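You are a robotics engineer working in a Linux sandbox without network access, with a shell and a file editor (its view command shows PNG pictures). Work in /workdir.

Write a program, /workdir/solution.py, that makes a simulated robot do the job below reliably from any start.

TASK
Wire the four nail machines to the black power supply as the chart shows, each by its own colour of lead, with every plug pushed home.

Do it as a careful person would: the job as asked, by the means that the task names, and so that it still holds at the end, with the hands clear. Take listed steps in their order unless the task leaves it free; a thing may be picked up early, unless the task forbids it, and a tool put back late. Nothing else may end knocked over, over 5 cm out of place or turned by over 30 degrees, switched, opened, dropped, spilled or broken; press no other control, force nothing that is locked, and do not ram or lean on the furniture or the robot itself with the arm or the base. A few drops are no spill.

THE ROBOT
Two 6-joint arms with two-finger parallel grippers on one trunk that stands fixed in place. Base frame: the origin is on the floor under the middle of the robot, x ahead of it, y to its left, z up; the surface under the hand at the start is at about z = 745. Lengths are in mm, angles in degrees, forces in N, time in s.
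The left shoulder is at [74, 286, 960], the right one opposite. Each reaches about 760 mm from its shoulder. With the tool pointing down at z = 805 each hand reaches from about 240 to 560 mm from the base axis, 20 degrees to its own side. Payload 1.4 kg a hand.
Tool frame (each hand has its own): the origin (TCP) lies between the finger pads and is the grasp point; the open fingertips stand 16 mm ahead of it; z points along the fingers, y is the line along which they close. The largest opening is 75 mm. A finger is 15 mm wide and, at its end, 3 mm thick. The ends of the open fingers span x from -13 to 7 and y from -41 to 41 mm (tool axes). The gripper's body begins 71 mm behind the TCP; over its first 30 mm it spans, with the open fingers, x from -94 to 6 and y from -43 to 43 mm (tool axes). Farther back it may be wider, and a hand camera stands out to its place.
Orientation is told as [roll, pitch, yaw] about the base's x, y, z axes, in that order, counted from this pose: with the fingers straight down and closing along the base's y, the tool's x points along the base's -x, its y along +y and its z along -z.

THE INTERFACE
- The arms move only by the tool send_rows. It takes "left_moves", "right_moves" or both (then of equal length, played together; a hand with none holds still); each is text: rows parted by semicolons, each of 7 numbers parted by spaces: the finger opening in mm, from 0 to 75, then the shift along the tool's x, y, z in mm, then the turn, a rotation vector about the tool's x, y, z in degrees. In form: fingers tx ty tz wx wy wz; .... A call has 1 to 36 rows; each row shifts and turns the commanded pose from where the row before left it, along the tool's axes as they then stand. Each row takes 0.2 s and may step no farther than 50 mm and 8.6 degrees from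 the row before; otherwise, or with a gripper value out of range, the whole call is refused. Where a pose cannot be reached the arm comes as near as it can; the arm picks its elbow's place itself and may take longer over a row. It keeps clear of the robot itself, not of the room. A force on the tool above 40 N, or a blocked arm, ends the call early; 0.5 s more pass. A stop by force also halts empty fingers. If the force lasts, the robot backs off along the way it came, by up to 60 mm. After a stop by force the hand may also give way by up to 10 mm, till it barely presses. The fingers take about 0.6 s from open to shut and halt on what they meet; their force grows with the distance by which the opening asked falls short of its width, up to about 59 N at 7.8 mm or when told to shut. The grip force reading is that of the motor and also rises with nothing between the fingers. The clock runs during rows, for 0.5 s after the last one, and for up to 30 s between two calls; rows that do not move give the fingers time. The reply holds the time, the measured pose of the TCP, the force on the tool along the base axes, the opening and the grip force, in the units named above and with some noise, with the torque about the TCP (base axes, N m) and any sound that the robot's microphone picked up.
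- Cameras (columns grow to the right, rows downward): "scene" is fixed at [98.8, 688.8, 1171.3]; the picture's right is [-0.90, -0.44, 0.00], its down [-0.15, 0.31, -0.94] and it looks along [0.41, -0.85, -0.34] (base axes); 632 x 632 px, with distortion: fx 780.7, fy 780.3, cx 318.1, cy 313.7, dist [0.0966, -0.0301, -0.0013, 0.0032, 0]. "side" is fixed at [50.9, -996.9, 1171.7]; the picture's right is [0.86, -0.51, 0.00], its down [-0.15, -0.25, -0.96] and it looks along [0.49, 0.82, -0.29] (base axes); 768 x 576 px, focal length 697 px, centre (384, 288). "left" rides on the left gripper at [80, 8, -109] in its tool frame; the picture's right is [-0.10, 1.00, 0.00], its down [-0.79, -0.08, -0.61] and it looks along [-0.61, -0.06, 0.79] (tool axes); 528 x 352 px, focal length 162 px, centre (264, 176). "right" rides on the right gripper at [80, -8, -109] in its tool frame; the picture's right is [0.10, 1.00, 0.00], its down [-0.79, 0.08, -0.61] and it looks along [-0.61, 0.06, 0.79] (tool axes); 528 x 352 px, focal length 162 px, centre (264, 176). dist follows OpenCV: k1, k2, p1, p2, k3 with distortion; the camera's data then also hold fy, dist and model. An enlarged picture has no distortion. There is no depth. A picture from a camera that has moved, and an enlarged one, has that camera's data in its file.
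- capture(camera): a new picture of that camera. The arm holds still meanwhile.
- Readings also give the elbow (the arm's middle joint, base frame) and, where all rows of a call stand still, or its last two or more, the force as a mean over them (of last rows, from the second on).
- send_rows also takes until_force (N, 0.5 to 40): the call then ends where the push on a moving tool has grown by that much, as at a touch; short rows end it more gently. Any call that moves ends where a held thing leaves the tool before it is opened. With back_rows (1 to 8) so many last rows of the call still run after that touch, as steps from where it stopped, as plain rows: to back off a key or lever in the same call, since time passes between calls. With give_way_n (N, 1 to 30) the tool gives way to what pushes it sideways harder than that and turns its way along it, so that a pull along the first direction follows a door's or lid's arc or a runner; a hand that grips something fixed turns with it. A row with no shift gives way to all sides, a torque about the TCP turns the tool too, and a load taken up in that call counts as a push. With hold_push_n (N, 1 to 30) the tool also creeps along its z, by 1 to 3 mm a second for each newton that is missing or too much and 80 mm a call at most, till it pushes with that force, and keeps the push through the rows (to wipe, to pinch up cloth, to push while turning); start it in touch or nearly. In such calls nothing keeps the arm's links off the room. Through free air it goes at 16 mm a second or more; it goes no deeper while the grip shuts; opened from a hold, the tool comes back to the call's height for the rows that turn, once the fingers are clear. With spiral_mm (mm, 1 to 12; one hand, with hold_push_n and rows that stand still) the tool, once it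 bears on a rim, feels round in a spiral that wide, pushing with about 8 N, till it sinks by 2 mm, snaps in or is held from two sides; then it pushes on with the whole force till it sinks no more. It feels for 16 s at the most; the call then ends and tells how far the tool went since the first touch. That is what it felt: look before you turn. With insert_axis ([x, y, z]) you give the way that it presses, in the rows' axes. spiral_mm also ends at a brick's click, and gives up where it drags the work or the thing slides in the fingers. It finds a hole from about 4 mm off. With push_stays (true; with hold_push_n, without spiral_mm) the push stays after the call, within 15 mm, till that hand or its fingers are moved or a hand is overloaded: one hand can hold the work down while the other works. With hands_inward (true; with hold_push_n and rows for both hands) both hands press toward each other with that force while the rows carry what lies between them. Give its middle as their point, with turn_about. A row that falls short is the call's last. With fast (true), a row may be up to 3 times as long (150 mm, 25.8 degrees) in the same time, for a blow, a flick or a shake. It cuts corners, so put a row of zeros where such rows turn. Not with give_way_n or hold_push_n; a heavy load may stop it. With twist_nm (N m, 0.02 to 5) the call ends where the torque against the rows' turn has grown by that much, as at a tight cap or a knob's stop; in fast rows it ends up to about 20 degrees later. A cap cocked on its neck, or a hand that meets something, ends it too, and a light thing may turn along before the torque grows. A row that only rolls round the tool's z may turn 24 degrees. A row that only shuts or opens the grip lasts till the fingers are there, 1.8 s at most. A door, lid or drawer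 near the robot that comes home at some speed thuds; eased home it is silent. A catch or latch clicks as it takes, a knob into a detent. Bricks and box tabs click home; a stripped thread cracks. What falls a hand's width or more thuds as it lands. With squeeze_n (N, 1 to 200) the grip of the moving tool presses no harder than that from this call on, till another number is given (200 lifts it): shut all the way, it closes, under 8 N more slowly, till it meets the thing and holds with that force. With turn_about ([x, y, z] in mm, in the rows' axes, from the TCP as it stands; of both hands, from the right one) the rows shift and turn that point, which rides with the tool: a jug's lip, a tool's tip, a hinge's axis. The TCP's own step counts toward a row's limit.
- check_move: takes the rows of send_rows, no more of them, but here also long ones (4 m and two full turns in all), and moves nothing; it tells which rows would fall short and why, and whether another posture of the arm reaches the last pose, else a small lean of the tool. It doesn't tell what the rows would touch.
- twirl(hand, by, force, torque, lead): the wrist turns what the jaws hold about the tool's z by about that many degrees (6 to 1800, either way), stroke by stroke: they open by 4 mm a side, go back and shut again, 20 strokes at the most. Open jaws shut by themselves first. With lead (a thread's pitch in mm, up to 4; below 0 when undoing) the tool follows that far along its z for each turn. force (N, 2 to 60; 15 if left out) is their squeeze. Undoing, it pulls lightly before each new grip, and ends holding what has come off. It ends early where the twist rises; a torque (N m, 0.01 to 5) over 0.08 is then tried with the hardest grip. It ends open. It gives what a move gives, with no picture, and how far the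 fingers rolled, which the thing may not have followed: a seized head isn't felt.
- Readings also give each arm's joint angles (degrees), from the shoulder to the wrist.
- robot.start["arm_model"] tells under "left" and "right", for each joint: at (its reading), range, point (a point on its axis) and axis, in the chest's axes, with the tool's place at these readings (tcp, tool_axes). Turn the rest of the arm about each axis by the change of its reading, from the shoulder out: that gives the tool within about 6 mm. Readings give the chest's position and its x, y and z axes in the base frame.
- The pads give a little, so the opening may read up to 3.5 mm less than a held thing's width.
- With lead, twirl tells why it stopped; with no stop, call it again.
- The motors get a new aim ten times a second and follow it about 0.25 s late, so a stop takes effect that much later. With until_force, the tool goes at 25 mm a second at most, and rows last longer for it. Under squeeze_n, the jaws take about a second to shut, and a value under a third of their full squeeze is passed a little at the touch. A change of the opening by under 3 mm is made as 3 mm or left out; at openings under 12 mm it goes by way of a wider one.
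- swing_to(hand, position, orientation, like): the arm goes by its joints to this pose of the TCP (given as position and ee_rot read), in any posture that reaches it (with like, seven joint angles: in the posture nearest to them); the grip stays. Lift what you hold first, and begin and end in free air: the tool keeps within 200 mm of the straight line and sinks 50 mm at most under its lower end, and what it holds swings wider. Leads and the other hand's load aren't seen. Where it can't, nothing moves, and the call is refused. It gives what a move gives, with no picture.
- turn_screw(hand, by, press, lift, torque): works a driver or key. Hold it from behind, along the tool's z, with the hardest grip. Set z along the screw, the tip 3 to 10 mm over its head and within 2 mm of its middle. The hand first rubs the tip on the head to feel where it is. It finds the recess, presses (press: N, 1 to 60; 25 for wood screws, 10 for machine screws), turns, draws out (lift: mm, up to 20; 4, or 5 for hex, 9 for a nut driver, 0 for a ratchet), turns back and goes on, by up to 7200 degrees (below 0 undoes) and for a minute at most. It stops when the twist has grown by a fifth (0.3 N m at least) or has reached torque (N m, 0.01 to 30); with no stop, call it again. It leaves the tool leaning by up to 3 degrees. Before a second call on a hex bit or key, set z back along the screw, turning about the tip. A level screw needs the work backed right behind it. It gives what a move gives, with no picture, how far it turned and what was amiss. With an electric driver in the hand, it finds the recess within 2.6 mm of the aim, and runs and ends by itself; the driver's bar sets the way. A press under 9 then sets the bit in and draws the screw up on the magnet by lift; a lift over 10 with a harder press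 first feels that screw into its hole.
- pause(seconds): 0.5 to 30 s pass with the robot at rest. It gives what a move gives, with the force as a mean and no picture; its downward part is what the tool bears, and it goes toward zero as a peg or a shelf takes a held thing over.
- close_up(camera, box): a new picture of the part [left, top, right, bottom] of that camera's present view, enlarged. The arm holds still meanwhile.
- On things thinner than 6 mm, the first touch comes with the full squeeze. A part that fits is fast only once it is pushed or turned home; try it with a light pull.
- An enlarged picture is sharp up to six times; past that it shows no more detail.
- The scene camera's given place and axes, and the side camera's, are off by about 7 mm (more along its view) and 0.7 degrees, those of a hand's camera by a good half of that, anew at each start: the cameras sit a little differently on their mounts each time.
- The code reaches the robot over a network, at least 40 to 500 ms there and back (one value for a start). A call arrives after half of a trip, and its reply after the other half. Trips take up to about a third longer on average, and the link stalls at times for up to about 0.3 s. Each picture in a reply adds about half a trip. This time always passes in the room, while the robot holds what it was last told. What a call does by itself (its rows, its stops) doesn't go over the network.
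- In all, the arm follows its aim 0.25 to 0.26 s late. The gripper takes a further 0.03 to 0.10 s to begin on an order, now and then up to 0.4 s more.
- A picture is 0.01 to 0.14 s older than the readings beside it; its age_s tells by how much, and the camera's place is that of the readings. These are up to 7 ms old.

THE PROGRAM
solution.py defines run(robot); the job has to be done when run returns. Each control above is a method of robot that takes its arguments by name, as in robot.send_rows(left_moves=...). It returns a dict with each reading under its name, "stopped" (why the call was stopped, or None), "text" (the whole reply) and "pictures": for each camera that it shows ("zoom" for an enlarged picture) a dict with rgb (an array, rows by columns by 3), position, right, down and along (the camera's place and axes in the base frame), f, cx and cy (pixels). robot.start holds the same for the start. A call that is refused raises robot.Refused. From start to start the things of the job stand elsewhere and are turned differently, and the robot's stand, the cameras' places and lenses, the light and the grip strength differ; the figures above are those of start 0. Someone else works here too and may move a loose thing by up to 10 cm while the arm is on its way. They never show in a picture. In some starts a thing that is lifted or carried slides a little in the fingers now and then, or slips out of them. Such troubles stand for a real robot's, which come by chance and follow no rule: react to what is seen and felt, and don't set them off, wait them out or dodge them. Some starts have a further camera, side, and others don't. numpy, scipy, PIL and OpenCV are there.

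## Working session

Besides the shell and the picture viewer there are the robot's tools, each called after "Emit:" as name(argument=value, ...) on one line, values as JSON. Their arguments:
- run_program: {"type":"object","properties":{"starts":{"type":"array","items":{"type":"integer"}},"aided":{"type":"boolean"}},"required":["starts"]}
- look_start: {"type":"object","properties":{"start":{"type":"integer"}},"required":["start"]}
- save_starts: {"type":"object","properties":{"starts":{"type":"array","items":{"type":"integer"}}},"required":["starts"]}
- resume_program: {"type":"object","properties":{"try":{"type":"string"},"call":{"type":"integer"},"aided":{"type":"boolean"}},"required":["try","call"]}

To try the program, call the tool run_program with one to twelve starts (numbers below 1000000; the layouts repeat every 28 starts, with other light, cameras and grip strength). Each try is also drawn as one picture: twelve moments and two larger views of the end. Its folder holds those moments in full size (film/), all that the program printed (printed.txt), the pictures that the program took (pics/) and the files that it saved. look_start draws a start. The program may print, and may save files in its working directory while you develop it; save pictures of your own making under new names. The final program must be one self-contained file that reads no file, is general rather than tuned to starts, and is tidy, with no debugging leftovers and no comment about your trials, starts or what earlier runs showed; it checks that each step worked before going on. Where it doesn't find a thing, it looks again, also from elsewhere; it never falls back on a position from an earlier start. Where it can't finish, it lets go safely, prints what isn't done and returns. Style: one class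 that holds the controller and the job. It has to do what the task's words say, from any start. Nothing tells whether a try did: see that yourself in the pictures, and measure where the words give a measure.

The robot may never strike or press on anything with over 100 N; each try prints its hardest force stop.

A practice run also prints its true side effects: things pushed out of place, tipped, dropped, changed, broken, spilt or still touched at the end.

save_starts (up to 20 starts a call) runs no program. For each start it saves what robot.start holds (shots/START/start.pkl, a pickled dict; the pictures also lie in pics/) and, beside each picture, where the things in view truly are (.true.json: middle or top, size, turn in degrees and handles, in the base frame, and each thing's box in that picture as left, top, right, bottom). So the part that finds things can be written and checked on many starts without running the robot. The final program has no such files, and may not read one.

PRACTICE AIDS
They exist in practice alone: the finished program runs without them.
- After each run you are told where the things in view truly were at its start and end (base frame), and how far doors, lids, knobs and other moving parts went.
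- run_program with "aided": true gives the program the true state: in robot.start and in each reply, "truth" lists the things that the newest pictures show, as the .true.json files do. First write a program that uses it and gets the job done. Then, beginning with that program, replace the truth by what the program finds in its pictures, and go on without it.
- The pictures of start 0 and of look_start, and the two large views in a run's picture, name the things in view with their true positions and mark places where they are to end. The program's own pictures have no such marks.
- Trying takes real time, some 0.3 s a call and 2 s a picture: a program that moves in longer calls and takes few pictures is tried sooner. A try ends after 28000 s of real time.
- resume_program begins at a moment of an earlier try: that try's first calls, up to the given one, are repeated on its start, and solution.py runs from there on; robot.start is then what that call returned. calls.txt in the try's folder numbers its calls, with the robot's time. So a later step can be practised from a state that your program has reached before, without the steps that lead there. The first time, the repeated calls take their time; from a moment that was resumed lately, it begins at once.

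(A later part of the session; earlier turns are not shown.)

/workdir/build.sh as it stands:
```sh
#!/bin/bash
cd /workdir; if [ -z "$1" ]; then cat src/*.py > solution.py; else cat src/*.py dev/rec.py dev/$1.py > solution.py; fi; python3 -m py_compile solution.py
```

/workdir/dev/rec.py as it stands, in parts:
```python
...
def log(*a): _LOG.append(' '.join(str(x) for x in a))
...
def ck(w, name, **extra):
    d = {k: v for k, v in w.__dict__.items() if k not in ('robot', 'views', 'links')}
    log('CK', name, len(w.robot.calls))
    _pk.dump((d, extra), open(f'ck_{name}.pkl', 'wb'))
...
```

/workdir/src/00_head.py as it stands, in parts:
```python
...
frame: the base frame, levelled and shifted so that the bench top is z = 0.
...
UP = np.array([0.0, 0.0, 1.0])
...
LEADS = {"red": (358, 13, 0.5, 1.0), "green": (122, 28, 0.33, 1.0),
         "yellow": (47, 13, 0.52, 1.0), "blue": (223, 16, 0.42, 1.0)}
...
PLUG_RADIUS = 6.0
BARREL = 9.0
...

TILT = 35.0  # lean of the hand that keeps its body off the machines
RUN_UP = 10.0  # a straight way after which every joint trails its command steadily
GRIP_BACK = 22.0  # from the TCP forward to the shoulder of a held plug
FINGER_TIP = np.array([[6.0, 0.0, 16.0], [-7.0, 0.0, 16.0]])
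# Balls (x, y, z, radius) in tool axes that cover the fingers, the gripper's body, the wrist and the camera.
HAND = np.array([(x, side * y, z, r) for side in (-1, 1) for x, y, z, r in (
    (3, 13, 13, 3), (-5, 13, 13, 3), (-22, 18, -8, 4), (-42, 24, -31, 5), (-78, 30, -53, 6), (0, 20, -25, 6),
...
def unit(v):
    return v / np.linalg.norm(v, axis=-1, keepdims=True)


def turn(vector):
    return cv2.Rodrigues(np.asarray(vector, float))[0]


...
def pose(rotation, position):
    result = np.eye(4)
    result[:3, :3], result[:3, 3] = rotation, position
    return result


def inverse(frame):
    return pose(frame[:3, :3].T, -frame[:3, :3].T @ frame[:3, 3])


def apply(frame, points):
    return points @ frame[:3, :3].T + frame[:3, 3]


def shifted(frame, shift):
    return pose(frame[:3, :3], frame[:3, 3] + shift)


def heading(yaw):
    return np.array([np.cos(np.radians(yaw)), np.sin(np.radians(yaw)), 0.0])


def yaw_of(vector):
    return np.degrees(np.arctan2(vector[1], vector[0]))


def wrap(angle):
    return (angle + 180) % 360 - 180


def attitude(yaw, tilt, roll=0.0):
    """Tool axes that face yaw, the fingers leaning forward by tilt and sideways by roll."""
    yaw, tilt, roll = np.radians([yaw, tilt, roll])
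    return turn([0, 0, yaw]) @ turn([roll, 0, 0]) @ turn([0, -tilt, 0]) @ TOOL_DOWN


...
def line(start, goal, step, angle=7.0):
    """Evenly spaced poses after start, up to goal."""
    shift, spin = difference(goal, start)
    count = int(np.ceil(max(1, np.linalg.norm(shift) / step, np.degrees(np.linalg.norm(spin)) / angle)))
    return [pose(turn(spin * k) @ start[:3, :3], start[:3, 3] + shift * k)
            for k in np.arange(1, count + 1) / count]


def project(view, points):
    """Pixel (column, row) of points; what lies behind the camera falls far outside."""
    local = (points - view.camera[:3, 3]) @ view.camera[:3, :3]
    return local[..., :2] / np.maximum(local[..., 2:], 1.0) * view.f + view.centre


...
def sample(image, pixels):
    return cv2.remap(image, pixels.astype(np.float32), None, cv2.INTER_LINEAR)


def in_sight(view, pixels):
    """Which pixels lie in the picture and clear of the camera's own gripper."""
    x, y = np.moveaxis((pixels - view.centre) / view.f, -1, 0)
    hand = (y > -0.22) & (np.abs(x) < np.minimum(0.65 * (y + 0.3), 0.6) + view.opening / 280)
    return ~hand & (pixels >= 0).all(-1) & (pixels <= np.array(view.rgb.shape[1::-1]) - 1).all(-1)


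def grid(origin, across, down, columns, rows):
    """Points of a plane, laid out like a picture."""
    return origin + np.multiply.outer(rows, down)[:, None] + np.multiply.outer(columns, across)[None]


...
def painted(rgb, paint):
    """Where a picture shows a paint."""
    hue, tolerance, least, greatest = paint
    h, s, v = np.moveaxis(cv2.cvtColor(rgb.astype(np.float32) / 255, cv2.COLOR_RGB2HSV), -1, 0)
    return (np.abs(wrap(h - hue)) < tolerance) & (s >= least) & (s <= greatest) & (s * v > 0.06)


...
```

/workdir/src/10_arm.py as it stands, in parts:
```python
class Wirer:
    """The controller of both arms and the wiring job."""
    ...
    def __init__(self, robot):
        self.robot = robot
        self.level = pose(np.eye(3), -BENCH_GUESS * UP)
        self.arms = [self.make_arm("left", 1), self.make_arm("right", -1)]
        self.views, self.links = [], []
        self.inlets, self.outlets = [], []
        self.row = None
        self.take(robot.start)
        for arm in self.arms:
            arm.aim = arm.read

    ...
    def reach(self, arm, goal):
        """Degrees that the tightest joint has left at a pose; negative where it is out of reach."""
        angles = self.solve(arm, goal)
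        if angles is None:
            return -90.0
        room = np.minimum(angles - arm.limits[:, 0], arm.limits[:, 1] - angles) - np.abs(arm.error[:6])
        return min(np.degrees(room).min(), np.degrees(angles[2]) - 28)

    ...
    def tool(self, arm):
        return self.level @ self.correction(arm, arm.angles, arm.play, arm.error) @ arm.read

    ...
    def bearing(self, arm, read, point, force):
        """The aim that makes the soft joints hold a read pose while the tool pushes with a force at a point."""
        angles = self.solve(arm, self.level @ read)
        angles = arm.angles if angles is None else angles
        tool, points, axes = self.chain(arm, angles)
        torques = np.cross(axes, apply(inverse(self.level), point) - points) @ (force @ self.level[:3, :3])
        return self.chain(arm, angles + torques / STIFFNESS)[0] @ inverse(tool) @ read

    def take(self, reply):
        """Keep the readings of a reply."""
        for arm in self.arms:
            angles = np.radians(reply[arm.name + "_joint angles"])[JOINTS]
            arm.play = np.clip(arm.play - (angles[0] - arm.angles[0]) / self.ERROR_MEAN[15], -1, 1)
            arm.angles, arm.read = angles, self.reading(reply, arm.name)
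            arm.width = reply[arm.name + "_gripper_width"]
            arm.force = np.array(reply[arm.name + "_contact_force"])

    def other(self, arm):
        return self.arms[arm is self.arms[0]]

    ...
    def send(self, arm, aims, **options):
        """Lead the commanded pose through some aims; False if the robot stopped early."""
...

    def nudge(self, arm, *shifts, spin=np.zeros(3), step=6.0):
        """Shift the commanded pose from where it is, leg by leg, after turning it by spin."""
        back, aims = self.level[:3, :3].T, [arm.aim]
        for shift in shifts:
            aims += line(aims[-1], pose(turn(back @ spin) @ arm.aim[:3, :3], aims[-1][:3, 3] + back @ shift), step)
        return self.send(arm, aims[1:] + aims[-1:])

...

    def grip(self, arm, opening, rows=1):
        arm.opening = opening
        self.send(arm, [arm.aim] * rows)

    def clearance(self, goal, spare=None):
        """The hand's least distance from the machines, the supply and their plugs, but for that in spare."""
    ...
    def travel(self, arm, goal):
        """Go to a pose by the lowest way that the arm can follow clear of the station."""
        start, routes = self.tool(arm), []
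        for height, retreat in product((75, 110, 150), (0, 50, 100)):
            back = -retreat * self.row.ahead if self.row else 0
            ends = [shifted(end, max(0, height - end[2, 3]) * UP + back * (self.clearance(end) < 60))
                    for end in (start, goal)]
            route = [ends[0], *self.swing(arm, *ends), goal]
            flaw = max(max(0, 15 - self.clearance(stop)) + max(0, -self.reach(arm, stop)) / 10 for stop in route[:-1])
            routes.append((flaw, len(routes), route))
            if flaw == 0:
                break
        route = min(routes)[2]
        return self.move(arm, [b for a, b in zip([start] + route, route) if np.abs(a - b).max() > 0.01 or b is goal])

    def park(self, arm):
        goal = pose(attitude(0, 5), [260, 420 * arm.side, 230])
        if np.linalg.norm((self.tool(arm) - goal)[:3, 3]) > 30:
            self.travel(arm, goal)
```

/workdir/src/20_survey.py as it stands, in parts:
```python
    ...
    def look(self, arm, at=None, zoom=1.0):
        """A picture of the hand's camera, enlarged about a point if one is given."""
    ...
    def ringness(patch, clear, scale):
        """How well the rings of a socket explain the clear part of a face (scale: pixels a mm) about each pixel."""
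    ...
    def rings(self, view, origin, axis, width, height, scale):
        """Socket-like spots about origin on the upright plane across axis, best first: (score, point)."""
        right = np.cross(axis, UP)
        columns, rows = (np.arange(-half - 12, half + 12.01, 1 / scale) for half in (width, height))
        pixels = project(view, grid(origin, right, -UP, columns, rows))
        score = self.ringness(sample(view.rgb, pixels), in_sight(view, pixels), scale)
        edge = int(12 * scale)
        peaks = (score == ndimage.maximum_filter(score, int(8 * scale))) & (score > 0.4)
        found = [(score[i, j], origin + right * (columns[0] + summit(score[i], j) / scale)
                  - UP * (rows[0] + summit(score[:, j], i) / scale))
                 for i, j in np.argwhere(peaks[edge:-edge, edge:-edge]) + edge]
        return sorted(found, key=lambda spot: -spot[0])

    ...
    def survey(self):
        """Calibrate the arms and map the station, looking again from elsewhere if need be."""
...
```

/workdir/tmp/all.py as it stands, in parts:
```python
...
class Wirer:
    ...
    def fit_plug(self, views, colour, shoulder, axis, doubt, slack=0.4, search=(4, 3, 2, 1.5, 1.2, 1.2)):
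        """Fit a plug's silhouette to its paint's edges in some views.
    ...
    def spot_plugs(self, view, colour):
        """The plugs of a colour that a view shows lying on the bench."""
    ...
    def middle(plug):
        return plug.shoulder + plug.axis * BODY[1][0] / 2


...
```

View /workdir/tmp/m.png

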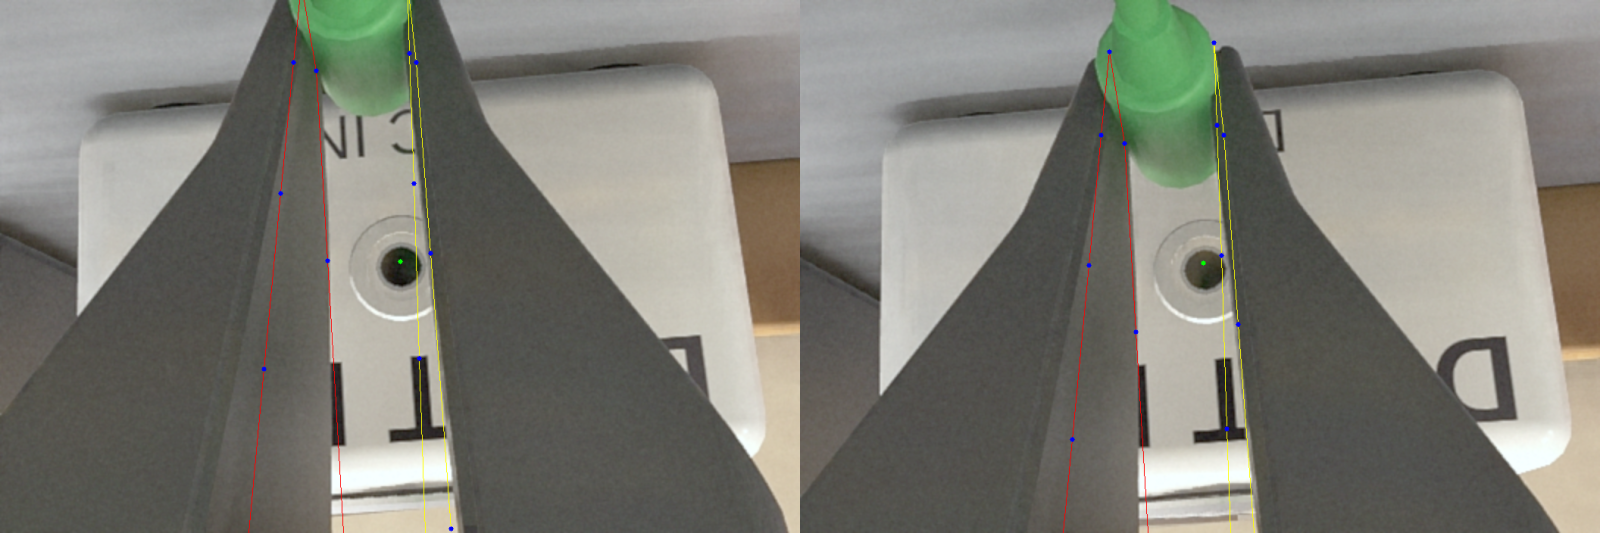

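```bash
cd /workdir && python3 - <<'E'
s=open('src/10_arm.py').read()
a=s.index("    def nudge(");b=s.index("    def grip(")
s=s[:a]+'''    def nudge(self, arm, shift, spin=np.zeros(3)):
        """Shift and turn the commanded pose from where it is."""
        back = self.level[:3, :3].T
        aim = pose(turn(back @ spin) @ arm.aim[:3, :3], arm.aim[:3, 3] + back @ shift)
        return self.send(arm, line(arm.aim, aim, 5.0))

    def creep(self, arm, goal, way, within, pace=3.0):
        """Advance along way to goal in small steps, working off what friction leaves to the sides."""
        for _ in range(16):
            shift = (goal - self.tool(arm))[:3, 3]
            ahead = shift @ way
            aside = shift - ahead * way
            off = np.linalg.norm(aside)
            lead = (self.level[:3, :3] @ (arm.aim - arm.read)[:3, 3]) @ way
            if lead > 8 or (ahead < 1 and off < within):
                break
            step = np.clip(0.8 * ahead, -pace, pace * np.clip(2.5 - off / within, 0, 1))
            if not self.nudge(arm, step * way + aside * min(0.6, 3 / off)):
                return False
        return True

'''+s[b:]
s=s.replace('''            arm.force = np.array(reply[arm.name + "_contact_force"])
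''','''            arm.force = np.array(reply[arm.name + "_contact_force"])
        self.heard = reply.get("heard") or ""
''')
s=s.replace('''        start, routes = self.tool(arm), []
''','''        start, routes = self.tool(arm), []
''')
a=s.index("    def park(")
s=s[:a]+'''    def park(self, arm):
        goal = pose(attitude(0, 5), [260, 420 * arm.side, 230])
        if np.linalg.norm((self.tool(arm) - goal)[:3, 3]) > 30:
            self.travel(arm, goal)

    def go(self, arm, goal):
        """Travel with the other arm out of the way."""
        self.park(self.other(arm))
        return self.travel(arm, goal)

'''
open('src/10_arm.py','w').write(s)

s=open('src/00_head.py').read()
a=s.index("TILT = 35.0");b=s.index("# Balls")
s=s[:a]+'''TILT = 35.0  # lean of the hand that keeps its body off the machines
OPENING = 22.0
FINGER_END = np.array([-0.5, 0.0, 16.0])  # the middle of the fingers' ends, in tool axes
HOLDS = (-13.0, -38.0, -54.0, -70.0)  # where they can take a plug: its body, then along its cable
FLEX = 0.33  # mm by which the arm bends for each newton without the motors reading it
'''+s[b:]
s=s.replace('''def grid(origin''','''def between_fingers(view, points):
    """Which points the camera sees through the gap between fingers that hold a plug."""
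    eye, points = apply(inverse(view.tool), view.camera[:3, 3]), apply(inverse(view.tool), points)
    clear = True
    for normal, offset, half in (([1, 0, 0], 6.0, 6.8), ([1, 0, -0.87], -21.0, 5.3)):
        share = (offset - eye @ normal) / ((points - eye) @ normal)
        clear = clear & (np.abs(eye[1] + share * (points[..., 1] - eye[1])) < half)
    return clear


def grid(origin''')
open('src/00_head.py','w').write(s)

s=open('src/20_survey.py').read()
s=s.replace('''        pixels = project(view, grid(origin, right, -UP, columns, rows))
        score = self.ringness(sample(view.rgb, pixels), in_sight(view, pixels), scale)
''','''        points = grid(origin, right, -UP, columns, rows)
        pixels = project(view, points)
        clear = in_sight(view, pixels) | (view.opening > 8 and between_fingers(view, points))
        score = self.ringness(sample(view.rgb, pixels), clear, scale)
''')
open('src/20_survey.py','w').write(s+"\n")
E
cat > src/25_chart.py <<'E'
    def read_chart(self):
        for socket, colour in zip(self.inlets + self.outlets, "red yellow blue green blue yellow green red".split()):
            socket.colour = colour
        return True

E
cat > src/40_plan.py <<'E'

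    # ---- choosing the next plug

    def empty(self, colour=None):
        """The sockets that still wait for a plug, from left to right."""
        sockets = [s for s in self.inlets + self.outlets if not s.plug and colour in (None, s.colour)]
        return sorted(sockets, key=lambda socket: socket.centre @ self.row.right)

    def scan(self, spread):
        """Views from above of the bench in front of the row, to both sides of its middle."""
        row, views = self.row, []
        nearest = min(self.arms, key=lambda arm: np.linalg.norm(self.tool(arm)[:3, 3] - row.middle))
        for side, back in product((nearest.side, -nearest.side), (45, 175)):
            spot = row.middle - side * spread * row.right - back * row.ahead + 150 * UP
            for arm, tilt in product(self.arms[::1 if spot[1] > -80 else -1], (0, 15, 30)):
                goal = pose(attitude(yaw_of(row.ahead), tilt), spot)
                if self.reach(arm, goal) > 2:
                    self.go(arm, goal)
                    views.append(self.look(arm))
                    break
        return views

    def loose_plugs(self, views, colour):
        """The plugs of a colour that lie in front of the row, each as the best view shows it."""
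        seated = [socket.centre - 14 * socket.axis for socket in self.inlets + self.outlets if socket.plug]
        found, plugs = [], []
        for view in views:
            eye = view.camera[:3, 3]
            for plug in self.spot_plugs(view, colour):
                ray, place = unit(self.middle(plug) - eye), self.middle(plug) - self.row.middle
                if (abs(place @ self.row.right) < 520 and place @ self.row.ahead < 70
                        and all(np.linalg.norm(np.cross(other - eye, ray)) > 12 for other in seated)):
                    plug.view = view
                    found.append((plug.scores[0] - 0.6 * ray[2], plug))
        for _, plug in sorted(found, key=lambda entry: -entry[0]):
            if all(np.linalg.norm(self.middle(plug) - self.middle(other)) > 12 for other in plugs):
                plugs.append(plug)
        return plugs[:len(self.empty(colour))]

    @staticmethod
    def cables(view):
        """Where a view shows any lead."""
        masks = [painted(view.rgb, (hue, tolerance, 0.7 * least, 1.0)) for hue, tolerance, least, _ in LEADS.values()]
        return np.any(masks, axis=0).astype(np.float32)

    def crowding(self, view, plug, hold):
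        """How much of the bench that the fingers need beside a hold is taken by other cables, from 0 to 1."""
        eye = view.camera[:3, 3]
        points = grid((plug.shoulder + hold * plug.axis) * [1, 1, 0] + 3 * UP, plug.axis, np.cross(UP, plug.axis),
                      np.arange(-10, 10.1), np.arange(-14, 14.1))
        normals = unit(np.cross(points - eye, plug.axis))
        beside = np.abs(normals @ (plug.shoulder - eye)) > PLUG_RADIUS + 2
        own = sample(painted(view.rgb, LEADS[plug.colour][:2] + (0.2, 1.0)).astype(np.float32), project(view, points))
        return min(1.0, np.sum(sample(self.cables(view), project(view, points)) * (beside | (own == 0))) / 50)

    @staticmethod
    def grasp(plug, style):
        """The tool's pose for taking a lying plug, with the fingers' ends just off the bench."""
        rotation = attitude(yaw_of(plug.axis) + style.flip, style.tilt)
        spot = (plug.shoulder + style.hold * plug.axis) * [1, 1, 0]
        return pose(rotation, spot + 6.5 * np.sin(np.radians(style.tilt)) * UP - rotation @ FINGER_END)

    def ease(self, arm, goal):
        """The least of the joints' room in degrees and the hand's in mm, for coming down to a pose."""
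        return min(self.reach(arm, goal), self.reach(arm, shifted(goal, 60 * UP)), 2 * self.clearance(goal) - 8)

    @staticmethod
    def presenting(held, socket, roll, gap):
        """The tool's pose that puts a held plug in line with a socket, its tip a gap short of it."""
        def axes(ahead, up):
            left = unit(np.cross(up, ahead))
            return np.c_[ahead, left, np.cross(ahead, left)]
        rotation = axes(socket.axis, turn(np.radians(roll) * socket.axis) @ UP) @ axes(held.axis, -UP).T
        return pose(rotation, socket.centre - (BARREL + gap) * socket.axis - rotation @ held.shoulder)

    @staticmethod
    def carried(frame, plug):
        """A plug in other axes."""
        return Record(colour=plug.colour, shoulder=apply(frame, plug.shoulder), axis=frame[:3, :3] @ plug.axis)

    def stance(self, arm, socket):
        """The sideways lean with which an arm can push a plug into a socket, or None."""
        plug = Record(colour=None, shoulder=PLUG_RADIUS * UP, axis=heading(0))
        held = self.carried(inverse(self.grasp(plug, PLUGGING)), plug)
        for roll in (0, -8 * arm.side, -16 * arm.side, 8 * arm.side, 16 * arm.side):
            far, home = (self.presenting(held, socket, roll, gap) for gap in (35, -BARREL))
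            if min(self.reach(arm, far), self.reach(arm, home)) > 5:
                return roll
        return None

    def resting_place(self, views, plug, arm, style, socket):
        """Where to lay a plug down so that it can be taken afresh for a socket, or None."""
        row, takers = self.row, [taker for taker in self.arms if self.stance(taker, socket) is not None]
        points = grid(row.middle + 2 * UP, row.right, row.ahead, np.arange(-400, 400, 2), np.arange(-240, 40, 2))
        seen, taken = False, False
        for view in views:
            pixels = project(view, points)
            clear = in_sight(view, pixels) & (unit(view.camera[:3, 3] - points)[..., 2] > 0.6)
            seen, taken = seen | clear, taken | (clear & (sample(self.cables(view), pixels) > 0.4))
        room = 2 * ndimage.distance_transform_edt(np.pad(seen & ~taken, 1))[1:-1, 1:-1]
        cells, options = np.argwhere(room[::5, ::5] > 8) * 5, []
        for yaw in range(-60, 61, 15):
            way = np.array([np.cos(np.radians(yaw)), -np.sin(np.radians(yaw))]) / 2
            free = np.min([ndimage.map_coordinates(room, (cells + along * way).T, order=1) + spare
                           for along, spare in ((0, 0), (18, 6), (-18, 6), (-45, 16))], axis=0)
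            places, axis = points[cells[:, 0], cells[:, 1]], heading(yaw_of(row.ahead) + yaw)
            costs = (np.linalg.norm(places - self.middle(plug), axis=1) / 150 + np.maximum(0, 28 - free) / 5
                     + np.linalg.norm(places - socket.centre, axis=1) / 150
                     + abs(wrap(yaw_of(axis) - yaw_of(plug.axis))) / 60)
            options += [(cost, place + 4 * UP + 14 * axis, axis) for cost, place in zip(costs, places)]
        for _, shoulder, axis in sorted(options, key=lambda option: option[0])[:4000]:
            laid = Record(colour=plug.colour, shoulder=shoulder, axis=axis)
            if (any(self.ease(taker, self.grasp(laid, PLUGGING)) > 18 for taker in takers)
                    and self.ease(arm, self.grasp(laid, style)) > 4):
                return laid
        return None

    def choose(self, views):
        """The most promising next move: a plug, its socket, the arm and grip, and where to regrip if need be."""
        styles = [PLUGGING] + [Record(hold=hold, flip=flip, tilt=tilt)
                               for hold, flip, tilt in product(HOLDS, (0, 180), (5, 25))]
        options = []
        for rank, colour in enumerate(ORDER):
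            sockets = self.empty(colour)
            plugs = self.loose_plugs(views, colour) if sockets else []
            self.log("seen", colour, [(p.shoulder.round(), round(yaw_of(p.axis)), p.scores[0].round(2),
                                       round(float(self.crowding(p.view, p, HOLDS[0])), 1)) for p in plugs])
            if len(plugs) == 2:
                right = np.cross(plugs[0].axis + plugs[1].axis, UP)
                plugs.sort(key=lambda plug: plug.shoulder @ right)
            for (i, plug), arm, style in product(enumerate(plugs), self.arms, styles):
                ease = self.ease(arm, self.grasp(plug, style))
                if ease < 2:
                    continue
                cost = (rank + 4 * len(sockets) + 16 * self.crowding(plug.view, plug, style.hold)
                        + max(0, 8 - ease) / 4 - style.hold / 30 + 10 * max(0, 0.7 - plug.scores[0])
                        + sum(3 + 3 * (tried == style) for place, tried in self.failures
                              if np.linalg.norm(place - self.middle(plug)) < 15))
                for j, socket in enumerate(sockets):
                    direct = style is PLUGGING and self.stance(arm, socket) is not None
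                    crossed = len(plugs) == 2 and i != j
                    options.append(Record(cost=cost + 0.5 * (not direct) + 3 * crossed, plug=plug, arm=arm,
                                          style=style, socket=socket, direct=direct, rest=None))
        for move in sorted(options, key=lambda option: option.cost)[:12]:
            if not move.direct:
                move.rest = self.resting_place(views, move.plug, move.arm, move.style, move.socket)
            if move.direct or move.rest:
                return move
        return None
E
cat > src/50_act.py <<'E'

    # ---- handling a plug

    def pick(self, arm, plug, style):
        """Take a lying plug, looking at it afresh on the way down; True if the fingers hold it."""
        arm.opening = OPENING
        above = Record(hold=HOLDS[0], flip=style.flip, tilt=style.tilt)
        self.go(arm, shifted(self.grasp(plug, above), 65 * UP))
        high = self.look(arm, self.middle(plug), 3)
        near = [seen for seen in self.spot_plugs(high, plug.colour) if seen.axis @ plug.axis > 0.9
                and np.linalg.norm(seen.shoulder - plug.shoulder) < 20]
        if not near:
            self.log("pick: not there")
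            return False
        plug = min(near, key=lambda seen: np.linalg.norm(seen.shoulder - plug.shoulder))
        self.move(arm, [shifted(self.grasp(plug, above), 24 * UP)])
        low = self.look(arm, self.middle(plug), 4)
        plug = self.fit_plug([low, high], plug.colour, plug.shoulder, plug.axis, (4, 4, 2, 5, 1.5))
        self.log("pick", plug.shoulder, yaw_of(plug.axis).round(), plug.scores, self.crowding(high, plug, style.hold))
        if plug.scores[0] < 0.45:
            return False
        goal = self.grasp(plug, style)
        self.move(arm, [shifted(goal, 17 * UP)], step=10)
        self.creep(arm, shifted(goal, 15 * UP), -UP, 1.5)
        self.creep(arm, goal, -UP, 2.5, pace=6)
        self.grip(arm, 0, 2)
        arm.held = self.carried(inverse(self.tool(arm)), plug)
        arm.held.shoulder[1] = arm.held.axis[1] = 0
        self.log("  width", arm.width, (self.tool(arm) - goal)[:3, 3], arm.held.shoulder)
        if 8.5 < arm.width < 12.5 if style.hold == HOLDS[0] else arm.width < 9:
            return True
        self.let_go(arm)
        return False

    def let_go(self, arm):
        """Open the fingers and draw them out upward."""
        self.grip(arm, OPENING, 2)
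        arm.held = None
        self.nudge(arm, 30 * UP - 15 * self.tool(arm)[:3, 2])

    def lay_down(self, arm, rest, style):
        goal = self.grasp(rest, style)
        if self.go(arm, shifted(goal, 14 * UP)):
            self.creep(arm, shifted(goal, UP), -UP, 6, pace=8)
        self.let_go(arm)

    def inspect(self, arm, socket, roll):
        """Measure the held plug and the socket in one picture through the fingers; False if either is not seen."""
        aside = 0.35 * (arm.mount[1, 3] + arm.error[7])
        for gap, drop in ((28, 10), (20, 8), (36, 14)):
            goal = self.presenting(arm.held, socket, roll, gap)
            goal = shifted(goal, aside * goal[:3, 1] - drop * UP)
            close = np.linalg.norm((goal - self.tool(arm))[:3, 3]) < 45
            if not (self.move(arm, [goal], step=10) if close else self.go(arm, goal)) or arm.width < 8.5:
                return False
            self.creep(arm, goal, socket.axis, 2.0)
            view = self.look(arm, (socket.centre + apply(self.tool(arm), self.middle(arm.held))) / 2, 4)
            plug = self.carried(view.tool, arm.held)
            plug = self.fit_plug([view], plug.colour, plug.shoulder, plug.axis, (2, 1, 3, 1, 8))
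            spots = self.rings(view, socket.centre, socket.axis, 7, 7, 3)
            held = self.carried(inverse(view.tool), plug)
            self.log("  inspect", held.shoulder, held.axis, plug.scores, [(round(a, 2), b - socket.centre) for a, b in spots])
            if plug.scores[0] > 0.45:
                arm.held = held
                if spots:
                    socket.centre = spots[0][1]
                    return True
        return False

    def press(self, arm, socket):
        """Push the held plug straight in, harder and harder until it snaps; True if it is home."""
        def depth(force):
            return (apply(self.tool(arm), arm.held.shoulder) - socket.centre) @ socket.axis + BARREL - FLEX * force

        slack, snapped = arm.aim, False
        for force in (3, 7, 11, 14, 16, 18, 20, 21.5):
            rest = shifted(slack, self.level[:3, :3].T @ socket.axis * np.clip(depth(force) - 2, 0, BARREL))
            moved = self.send(arm, line(arm.aim, self.bearing(arm, rest, socket.centre, force * socket.axis), 10))
            snapped = "snap" in self.heard
            self.log("  press", force, depth(force).round(1), self.heard, self.offs(arm, socket))
            if snapped or not moved or (force > 10 and depth(force) < 2):
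                break
        rest = shifted(slack, self.level[:3, :3].T @ socket.axis * np.clip(depth(force) - 2, 0, BARREL))
        self.send(arm, line(arm.aim, rest, 12) + [rest])
        self.log("  relaxed", self.offs(arm, socket), (arm.aim - arm.read)[:3, 3])
        return snapped

    def plug_in(self, arm, socket):
        """Bring the held plug home in a socket and let go of it; where that fails, lay it down in front."""
        roll = self.stance(arm, socket)
        for left, up in ((0, 0), (0, 0), (0, -2), (0, 2), (2, 0), (-2, 0)):
            if not self.inspect(arm, socket, roll):
                break
            offset = left * np.cross(UP, socket.axis) + up * UP
            goals = [shifted(self.presenting(arm.held, socket, roll, gap), offset) for gap in (20, 8, 3, -2)]
            n = len(self.robot.calls)
            if not (self.move(arm, goals[:2], step=8) and self.creep(arm, goals[2], socket.axis, 0.8)
                    and self.creep(arm, goals[3], socket.axis, 1.3, pace=1.5)):
                break
            self.log("  touch", len(self.robot.calls) - n, self.offs(arm, socket), (arm.aim - arm.read)[:3, 3])
            if self.press(arm, socket):
                socket.plug = True
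                self.let_go(arm)
                return self.seated(arm, socket)
            self.nudge(arm, -25 * socket.axis)
        if arm.width > 2:
            rest = Record(shoulder=socket.centre - 70 * socket.axis, axis=socket.axis)
            self.lay_down(arm, rest, PLUGGING)
        else:
            self.let_go(arm)
        return False

    def offs(self, arm, socket):
        return np.array([socket.axis, np.cross(UP, socket.axis), UP]) @ (apply(self.tool(arm), arm.held.shoulder) - socket.centre)

    def seated(self, arm, socket):
        """Look whether a socket holds its plug straight and home, and note the answer."""
        spot = socket.centre - 45 * socket.axis + 45 * UP
        self.go(arm, pose(attitude(yaw_of(socket.axis), 25, self.stance(arm, socket)), spot))
        view = self.look(arm, socket.centre - 14 * socket.axis, 4)
        plug = self.fit_plug([view], socket.colour, socket.centre, socket.axis, (5, 4, 1, 4, 5))
        self.log("  seated", socket.name, plug.shoulder - socket.centre, plug.axis - socket.axis, plug.scores)
        socket.plug = bool(plug.scores[0] > 0.5 and plug.axis @ socket.axis > np.cos(np.radians(8)))
        return socket.plug

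    # ---- the job

    def wire(self):
        """Plug in one plug after the other, looking over the bench before each."""
        spreads = [150, 330, 60]
        for _ in range(24):
            if not self.empty():
                return
            self.ck()
            views, move = [], None
            for spread in spreads:
                views += self.scan(spread)
                move = self.choose(views)
                if move:
                    break
            else:
                return
            self.log("MOVE", move.plug.colour, move.plug.shoulder.round(), move.socket.name, move.arm.name, vars(move.style),
                     round(move.cost, 1), move.rest and (move.rest.shoulder.round(), round(yaw_of(move.rest.axis))))
            if not self.pick(move.arm, move.plug, move.style):
                self.failures.append((self.middle(move.plug), move.style))
            elif move.direct:
                self.plug_in(move.arm, move.socket)
            else:
                self.lay_down(move.arm, move.rest, move.style)

    def work(self):
        if not (self.survey() and self.read_chart()):
            print("Not done: the machines, the supply or the chart could not be made out.")
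        else:
            self.wire()
            for socket in self.empty():
                print(f"Not done: the {socket.colour} lead is not in the {socket.name}.")
        for arm in self.arms:
            self.park(arm)
E
python3 - <<'E'
s=open('/workdir/src/00_head.py').read()
s=s.replace("FLEX = 0.33","PLUGGING = Record(hold=HOLDS[0], flip=0, tilt=TILT)  # the grip with which a plug is pushed in\nORDER = (\"blue\", \"yellow\", \"green\", \"red\")\nFLEX = 0.33")
open('/workdir/src/00_head.py','w').write(s)
s=open('/workdir/src/10_arm.py').read()
s=s.replace("        self.row = None\n","        self.row = None\n        self.failures = []\n")
open('/workdir/src/10_arm.py','w').write(s)
E
cat >> dev/rec.py <<'E'
np.set_printoptions(legacy='1.25')
Wirer.log = lambda s, *a: log(len(s.robot.calls), *a)
Wirer.ck = lambda s: ck(s, len(s.robot.calls))
E
cat > dev/x.py <<'E'
def main(r):
    w = Wirer(r); w.work()
E
./build.sh x
```

```text
(no output)
```

Emit:
run_program(starts=[0,2,3], aided=true)

```text
start 0: the program ran to its end; ended at 1257 s after 689 calls; force stops 0; side effects: none; picture: runs/012_start0/film.png
truly, at the start (base frame, mm): red lead middle [439.0, -313.0, 747.0]; red plug middle [430.0, -143.0, 751.0], turned 176.0 degrees; red plug middle [474.0, -147.0, 751.0], turned 0.0 degrees; green lead middle [340.0, 187.0, 747.0]; green plug middle [332.0, 17.0, 751.0], turned 155.0 degrees; green plug middle [377.0, 21.0, 751.0], turned -179.0 degrees; yellow lead middle [377.0, 120.0, 748.0]; yellow plug middle [357.0, -49.0, 751.0], turned 2.0 degrees; yellow plug middle [402.0, -48.0, 751.0], turned 3.0 degrees; blue lead middle [325.0, -359.0, 747.0]; blue plug middle [343.0, -190.0, 751.0], turned -13.0 degrees; blue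 plug middle [387.0, -201.0, 751.0], turned -13.0 degrees; wax warmer middle [573.0, -286.0, 796.0], turned -88.0 degrees; dust fan middle [560.0, 104.0, 779.0], turned -88.0 degrees; brush cleaner middle [579.0, -436.0, 797.0], turned -88.0 degrees; nail drill middle [555.0, 254.0, 791.0], turned -88.0 degrees
truly, at the end (base frame, mm): red lead middle [400.0, -68.0, 771.0]; red plug middle [359.0, 201.0, 751.0], turned 1.0 degrees; red plug middle [570.0, -154.0, 779.0], turned -28.0 degrees; green lead middle [353.0, -96.0, 752.0]; green plug middle [568.0, -111.0, 779.0], turned 94.0 degrees; green plug middle [415.0, -13.0, 751.0], turned 80.0 degrees; yellow lead middle [344.0, -128.0, 752.0]; yellow plug middle [515.0, -288.0, 779.0], turned 94.0 degrees; yellow plug middle [461.0, -26.0, 751.0], turned 58.0 degrees; blue lead middle [414.0, -213.0, 757.0]; blue plug middle [565.0, -28.0, 779.0], turned -87.0 degrees; blue plug middle [520.0, -437.0, 779.0], turned -86.0 degrees; brush cleaner middle [579.0, -435.0, 797.0], turned -88.0 degrees; gel polish bottle middle [398.0, -707.0, 780.0], turned -88.0 degrees; wax warmer middle [574.0, -286.0, 796.0], turned -88.0 degrees; nail drill middle [555.0, 254.0, 791.0], turned -88.0 degrees
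Not done: the red lead is not in the nail drill.
Not done: the green lead is not in the dust fan.
Not done: the yellow lead is not in the outlet 2.
Not done: the green lead is not in the outlet 3.

start 2: the program ran to its end; ended at 1096 s after 660 calls; force stops 0; side effects: none; picture: runs/012_start2/film.png
truly, at the start (base frame, mm): red lead middle [371.0, -165.0, 747.0]; red plug middle [323.0, -1.0, 751.0], turned -174.0 degrees; red plug middle [368.0, 5.0, 751.0], turned 11.0 degrees; green lead middle [303.0, 289.0, 747.0]; green plug middle [266.0, 123.0, 751.0], turned 135.0 degrees; green plug middle [311.0, 119.0, 751.0], turned 172.0 degrees; yellow lead middle [374.0, 246.0, 747.0]; yellow plug middle [355.0, 77.0, 751.0], turned 2.0 degrees; yellow plug middle [400.0, 79.0, 751.0], turned 170.0 degrees; blue lead middle [315.0, -264.0, 747.0]; blue plug middle [278.0, -114.0, 751.0], turned -151.0 degrees; blue plug middle [316.0, -91.0, 751.0], turned 36.0 degrees; dust fan middle [489.0, 175.0, 779.0], turned -88.0 degrees; wax warmer middle [503.0, -215.0, 796.0], turned -88.0 degrees; nail drill middle [484.0, 325.0, 791.0], turned -88.0 degrees; brush cleaner middle [508.0, -365.0, 797.0], turned -88.0 degrees
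truly, at the end (base frame, mm): red lead middle [369.0, -173.0, 747.0]; red plug middle [345.0, -21.0, 751.0], turned 169.0 degrees; red plug middle [367.0, 6.0, 751.0], turned 13.0 degrees; green lead middle [302.0, 288.0, 747.0]; green plug middle [266.0, 122.0, 751.0], turned 20.0 degrees; green plug middle [310.0, 117.0, 751.0], turned 172.0 degrees; yellow lead middle [266.0, -10.0, 755.0]; yellow plug middle [383.0, -196.0, 784.0], turned 56.0 degrees; yellow plug middle [416.0, 75.0, 751.0], turned 46.0 degrees; blue lead middle [346.0, -138.0, 760.0]; blue plug middle [494.0, 43.0, 779.0], turned -63.0 degrees; blue plug middle [449.0, -367.0, 779.0], turned -97.0 degrees; gel polish bottle middle [327.0, -636.0, 780.0], turned -88.0 degrees; brush cleaner middle [509.0, -364.0, 797.0], turned -88.0 degrees; nail drill middle [484.0, 325.0, 791.0], turned -88.0 degrees; gel polish bottle middle [392.0, -634.0, 780.0], turned -88.0 degrees
Not done: the red lead is not in the nail drill.
Not done: the green lead is not in the dust fan.
Not done: the yellow lead is not in the outlet 2.
Not done: the green lead is not in the outlet 3.
Not done: the red lead is not in the outlet 4.
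Not done: the yellow lead is not in the wax warmer.

start 3: the program ran to its end; ended at 1715 s after 895 calls; force stops 0; side effects: none; picture: runs/012_start3/film.png
truly, at the start (base frame, mm): red lead middle [412.0, -304.0, 747.0]; red plug middle [384.0, -151.0, 751.0], turned -155.0 degrees; red plug middle [424.0, -132.0, 751.0], turned 28.0 degrees; green lead middle [364.0, 139.0, 747.0]; green plug middle [266.0, -1.0, 751.0], turned 126.0 degrees; green plug middle [306.0, -21.0, 751.0], turned 150.0 degrees; yellow lead middle [376.0, 191.0, 749.0]; yellow plug middle [348.0, 33.0, 751.0], turned -3.0 degrees; yellow plug middle [388.0, 20.0, 751.0], turned 155.0 degrees; blue lead middle [233.0, -360.0, 739.0]; blue plug middle [262.0, -193.0, 751.0], turned -19.0 degrees; blue plug middle [304.0, -207.0, 751.0], turned -19.0 degrees; dust fan middle [489.0, 175.0, 779.0], turned -88.0 degrees; wax warmer middle [503.0, -215.0, 796.0], turned -88.0 degrees; nail drill middle [484.0, 325.0, 791.0], turned -88.0 degrees; brush cleaner middle [508.0, -365.0, 797.0], turned -88.0 degrees
truly, at the end (base frame, mm): red lead middle [345.0, 80.0, 757.0]; red plug middle [423.0, 322.0, 779.0], turned -75.0 degrees; red plug middle [499.0, -120.0, 779.0], turned 47.0 degrees; green lead middle [399.0, 105.0, 761.0]; green plug middle [491.0, -79.0, 779.0], turned -82.0 degrees; green plug middle [430.0, 173.0, 779.0], turned -61.0 degrees; yellow lead middle [428.0, -87.0, 779.0]; yellow plug middle [482.0, -38.0, 779.0], turned 101.0 degrees; yellow plug middle [442.0, -217.0, 779.0], turned 92.0 degrees; blue lead middle [348.0, -170.0, 758.0]; blue plug middle [473.0, 2.0, 778.0], turned -74.0 degrees; blue plug middle [448.0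, -366.0, 779.0], turned 83.0 degrees; gel polish bottle middle [327.0, -636.0, 780.0], turned -88.0 degrees; nail drill middle [482.0, 325.0, 791.0], turned -88.0 degrees; brush cleaner middle [508.0, -364.0, 797.0], turned -88.0 degrees; gel polish bottle middle [392.0, -634.0, 780.0], turned -88.0 degrees
```

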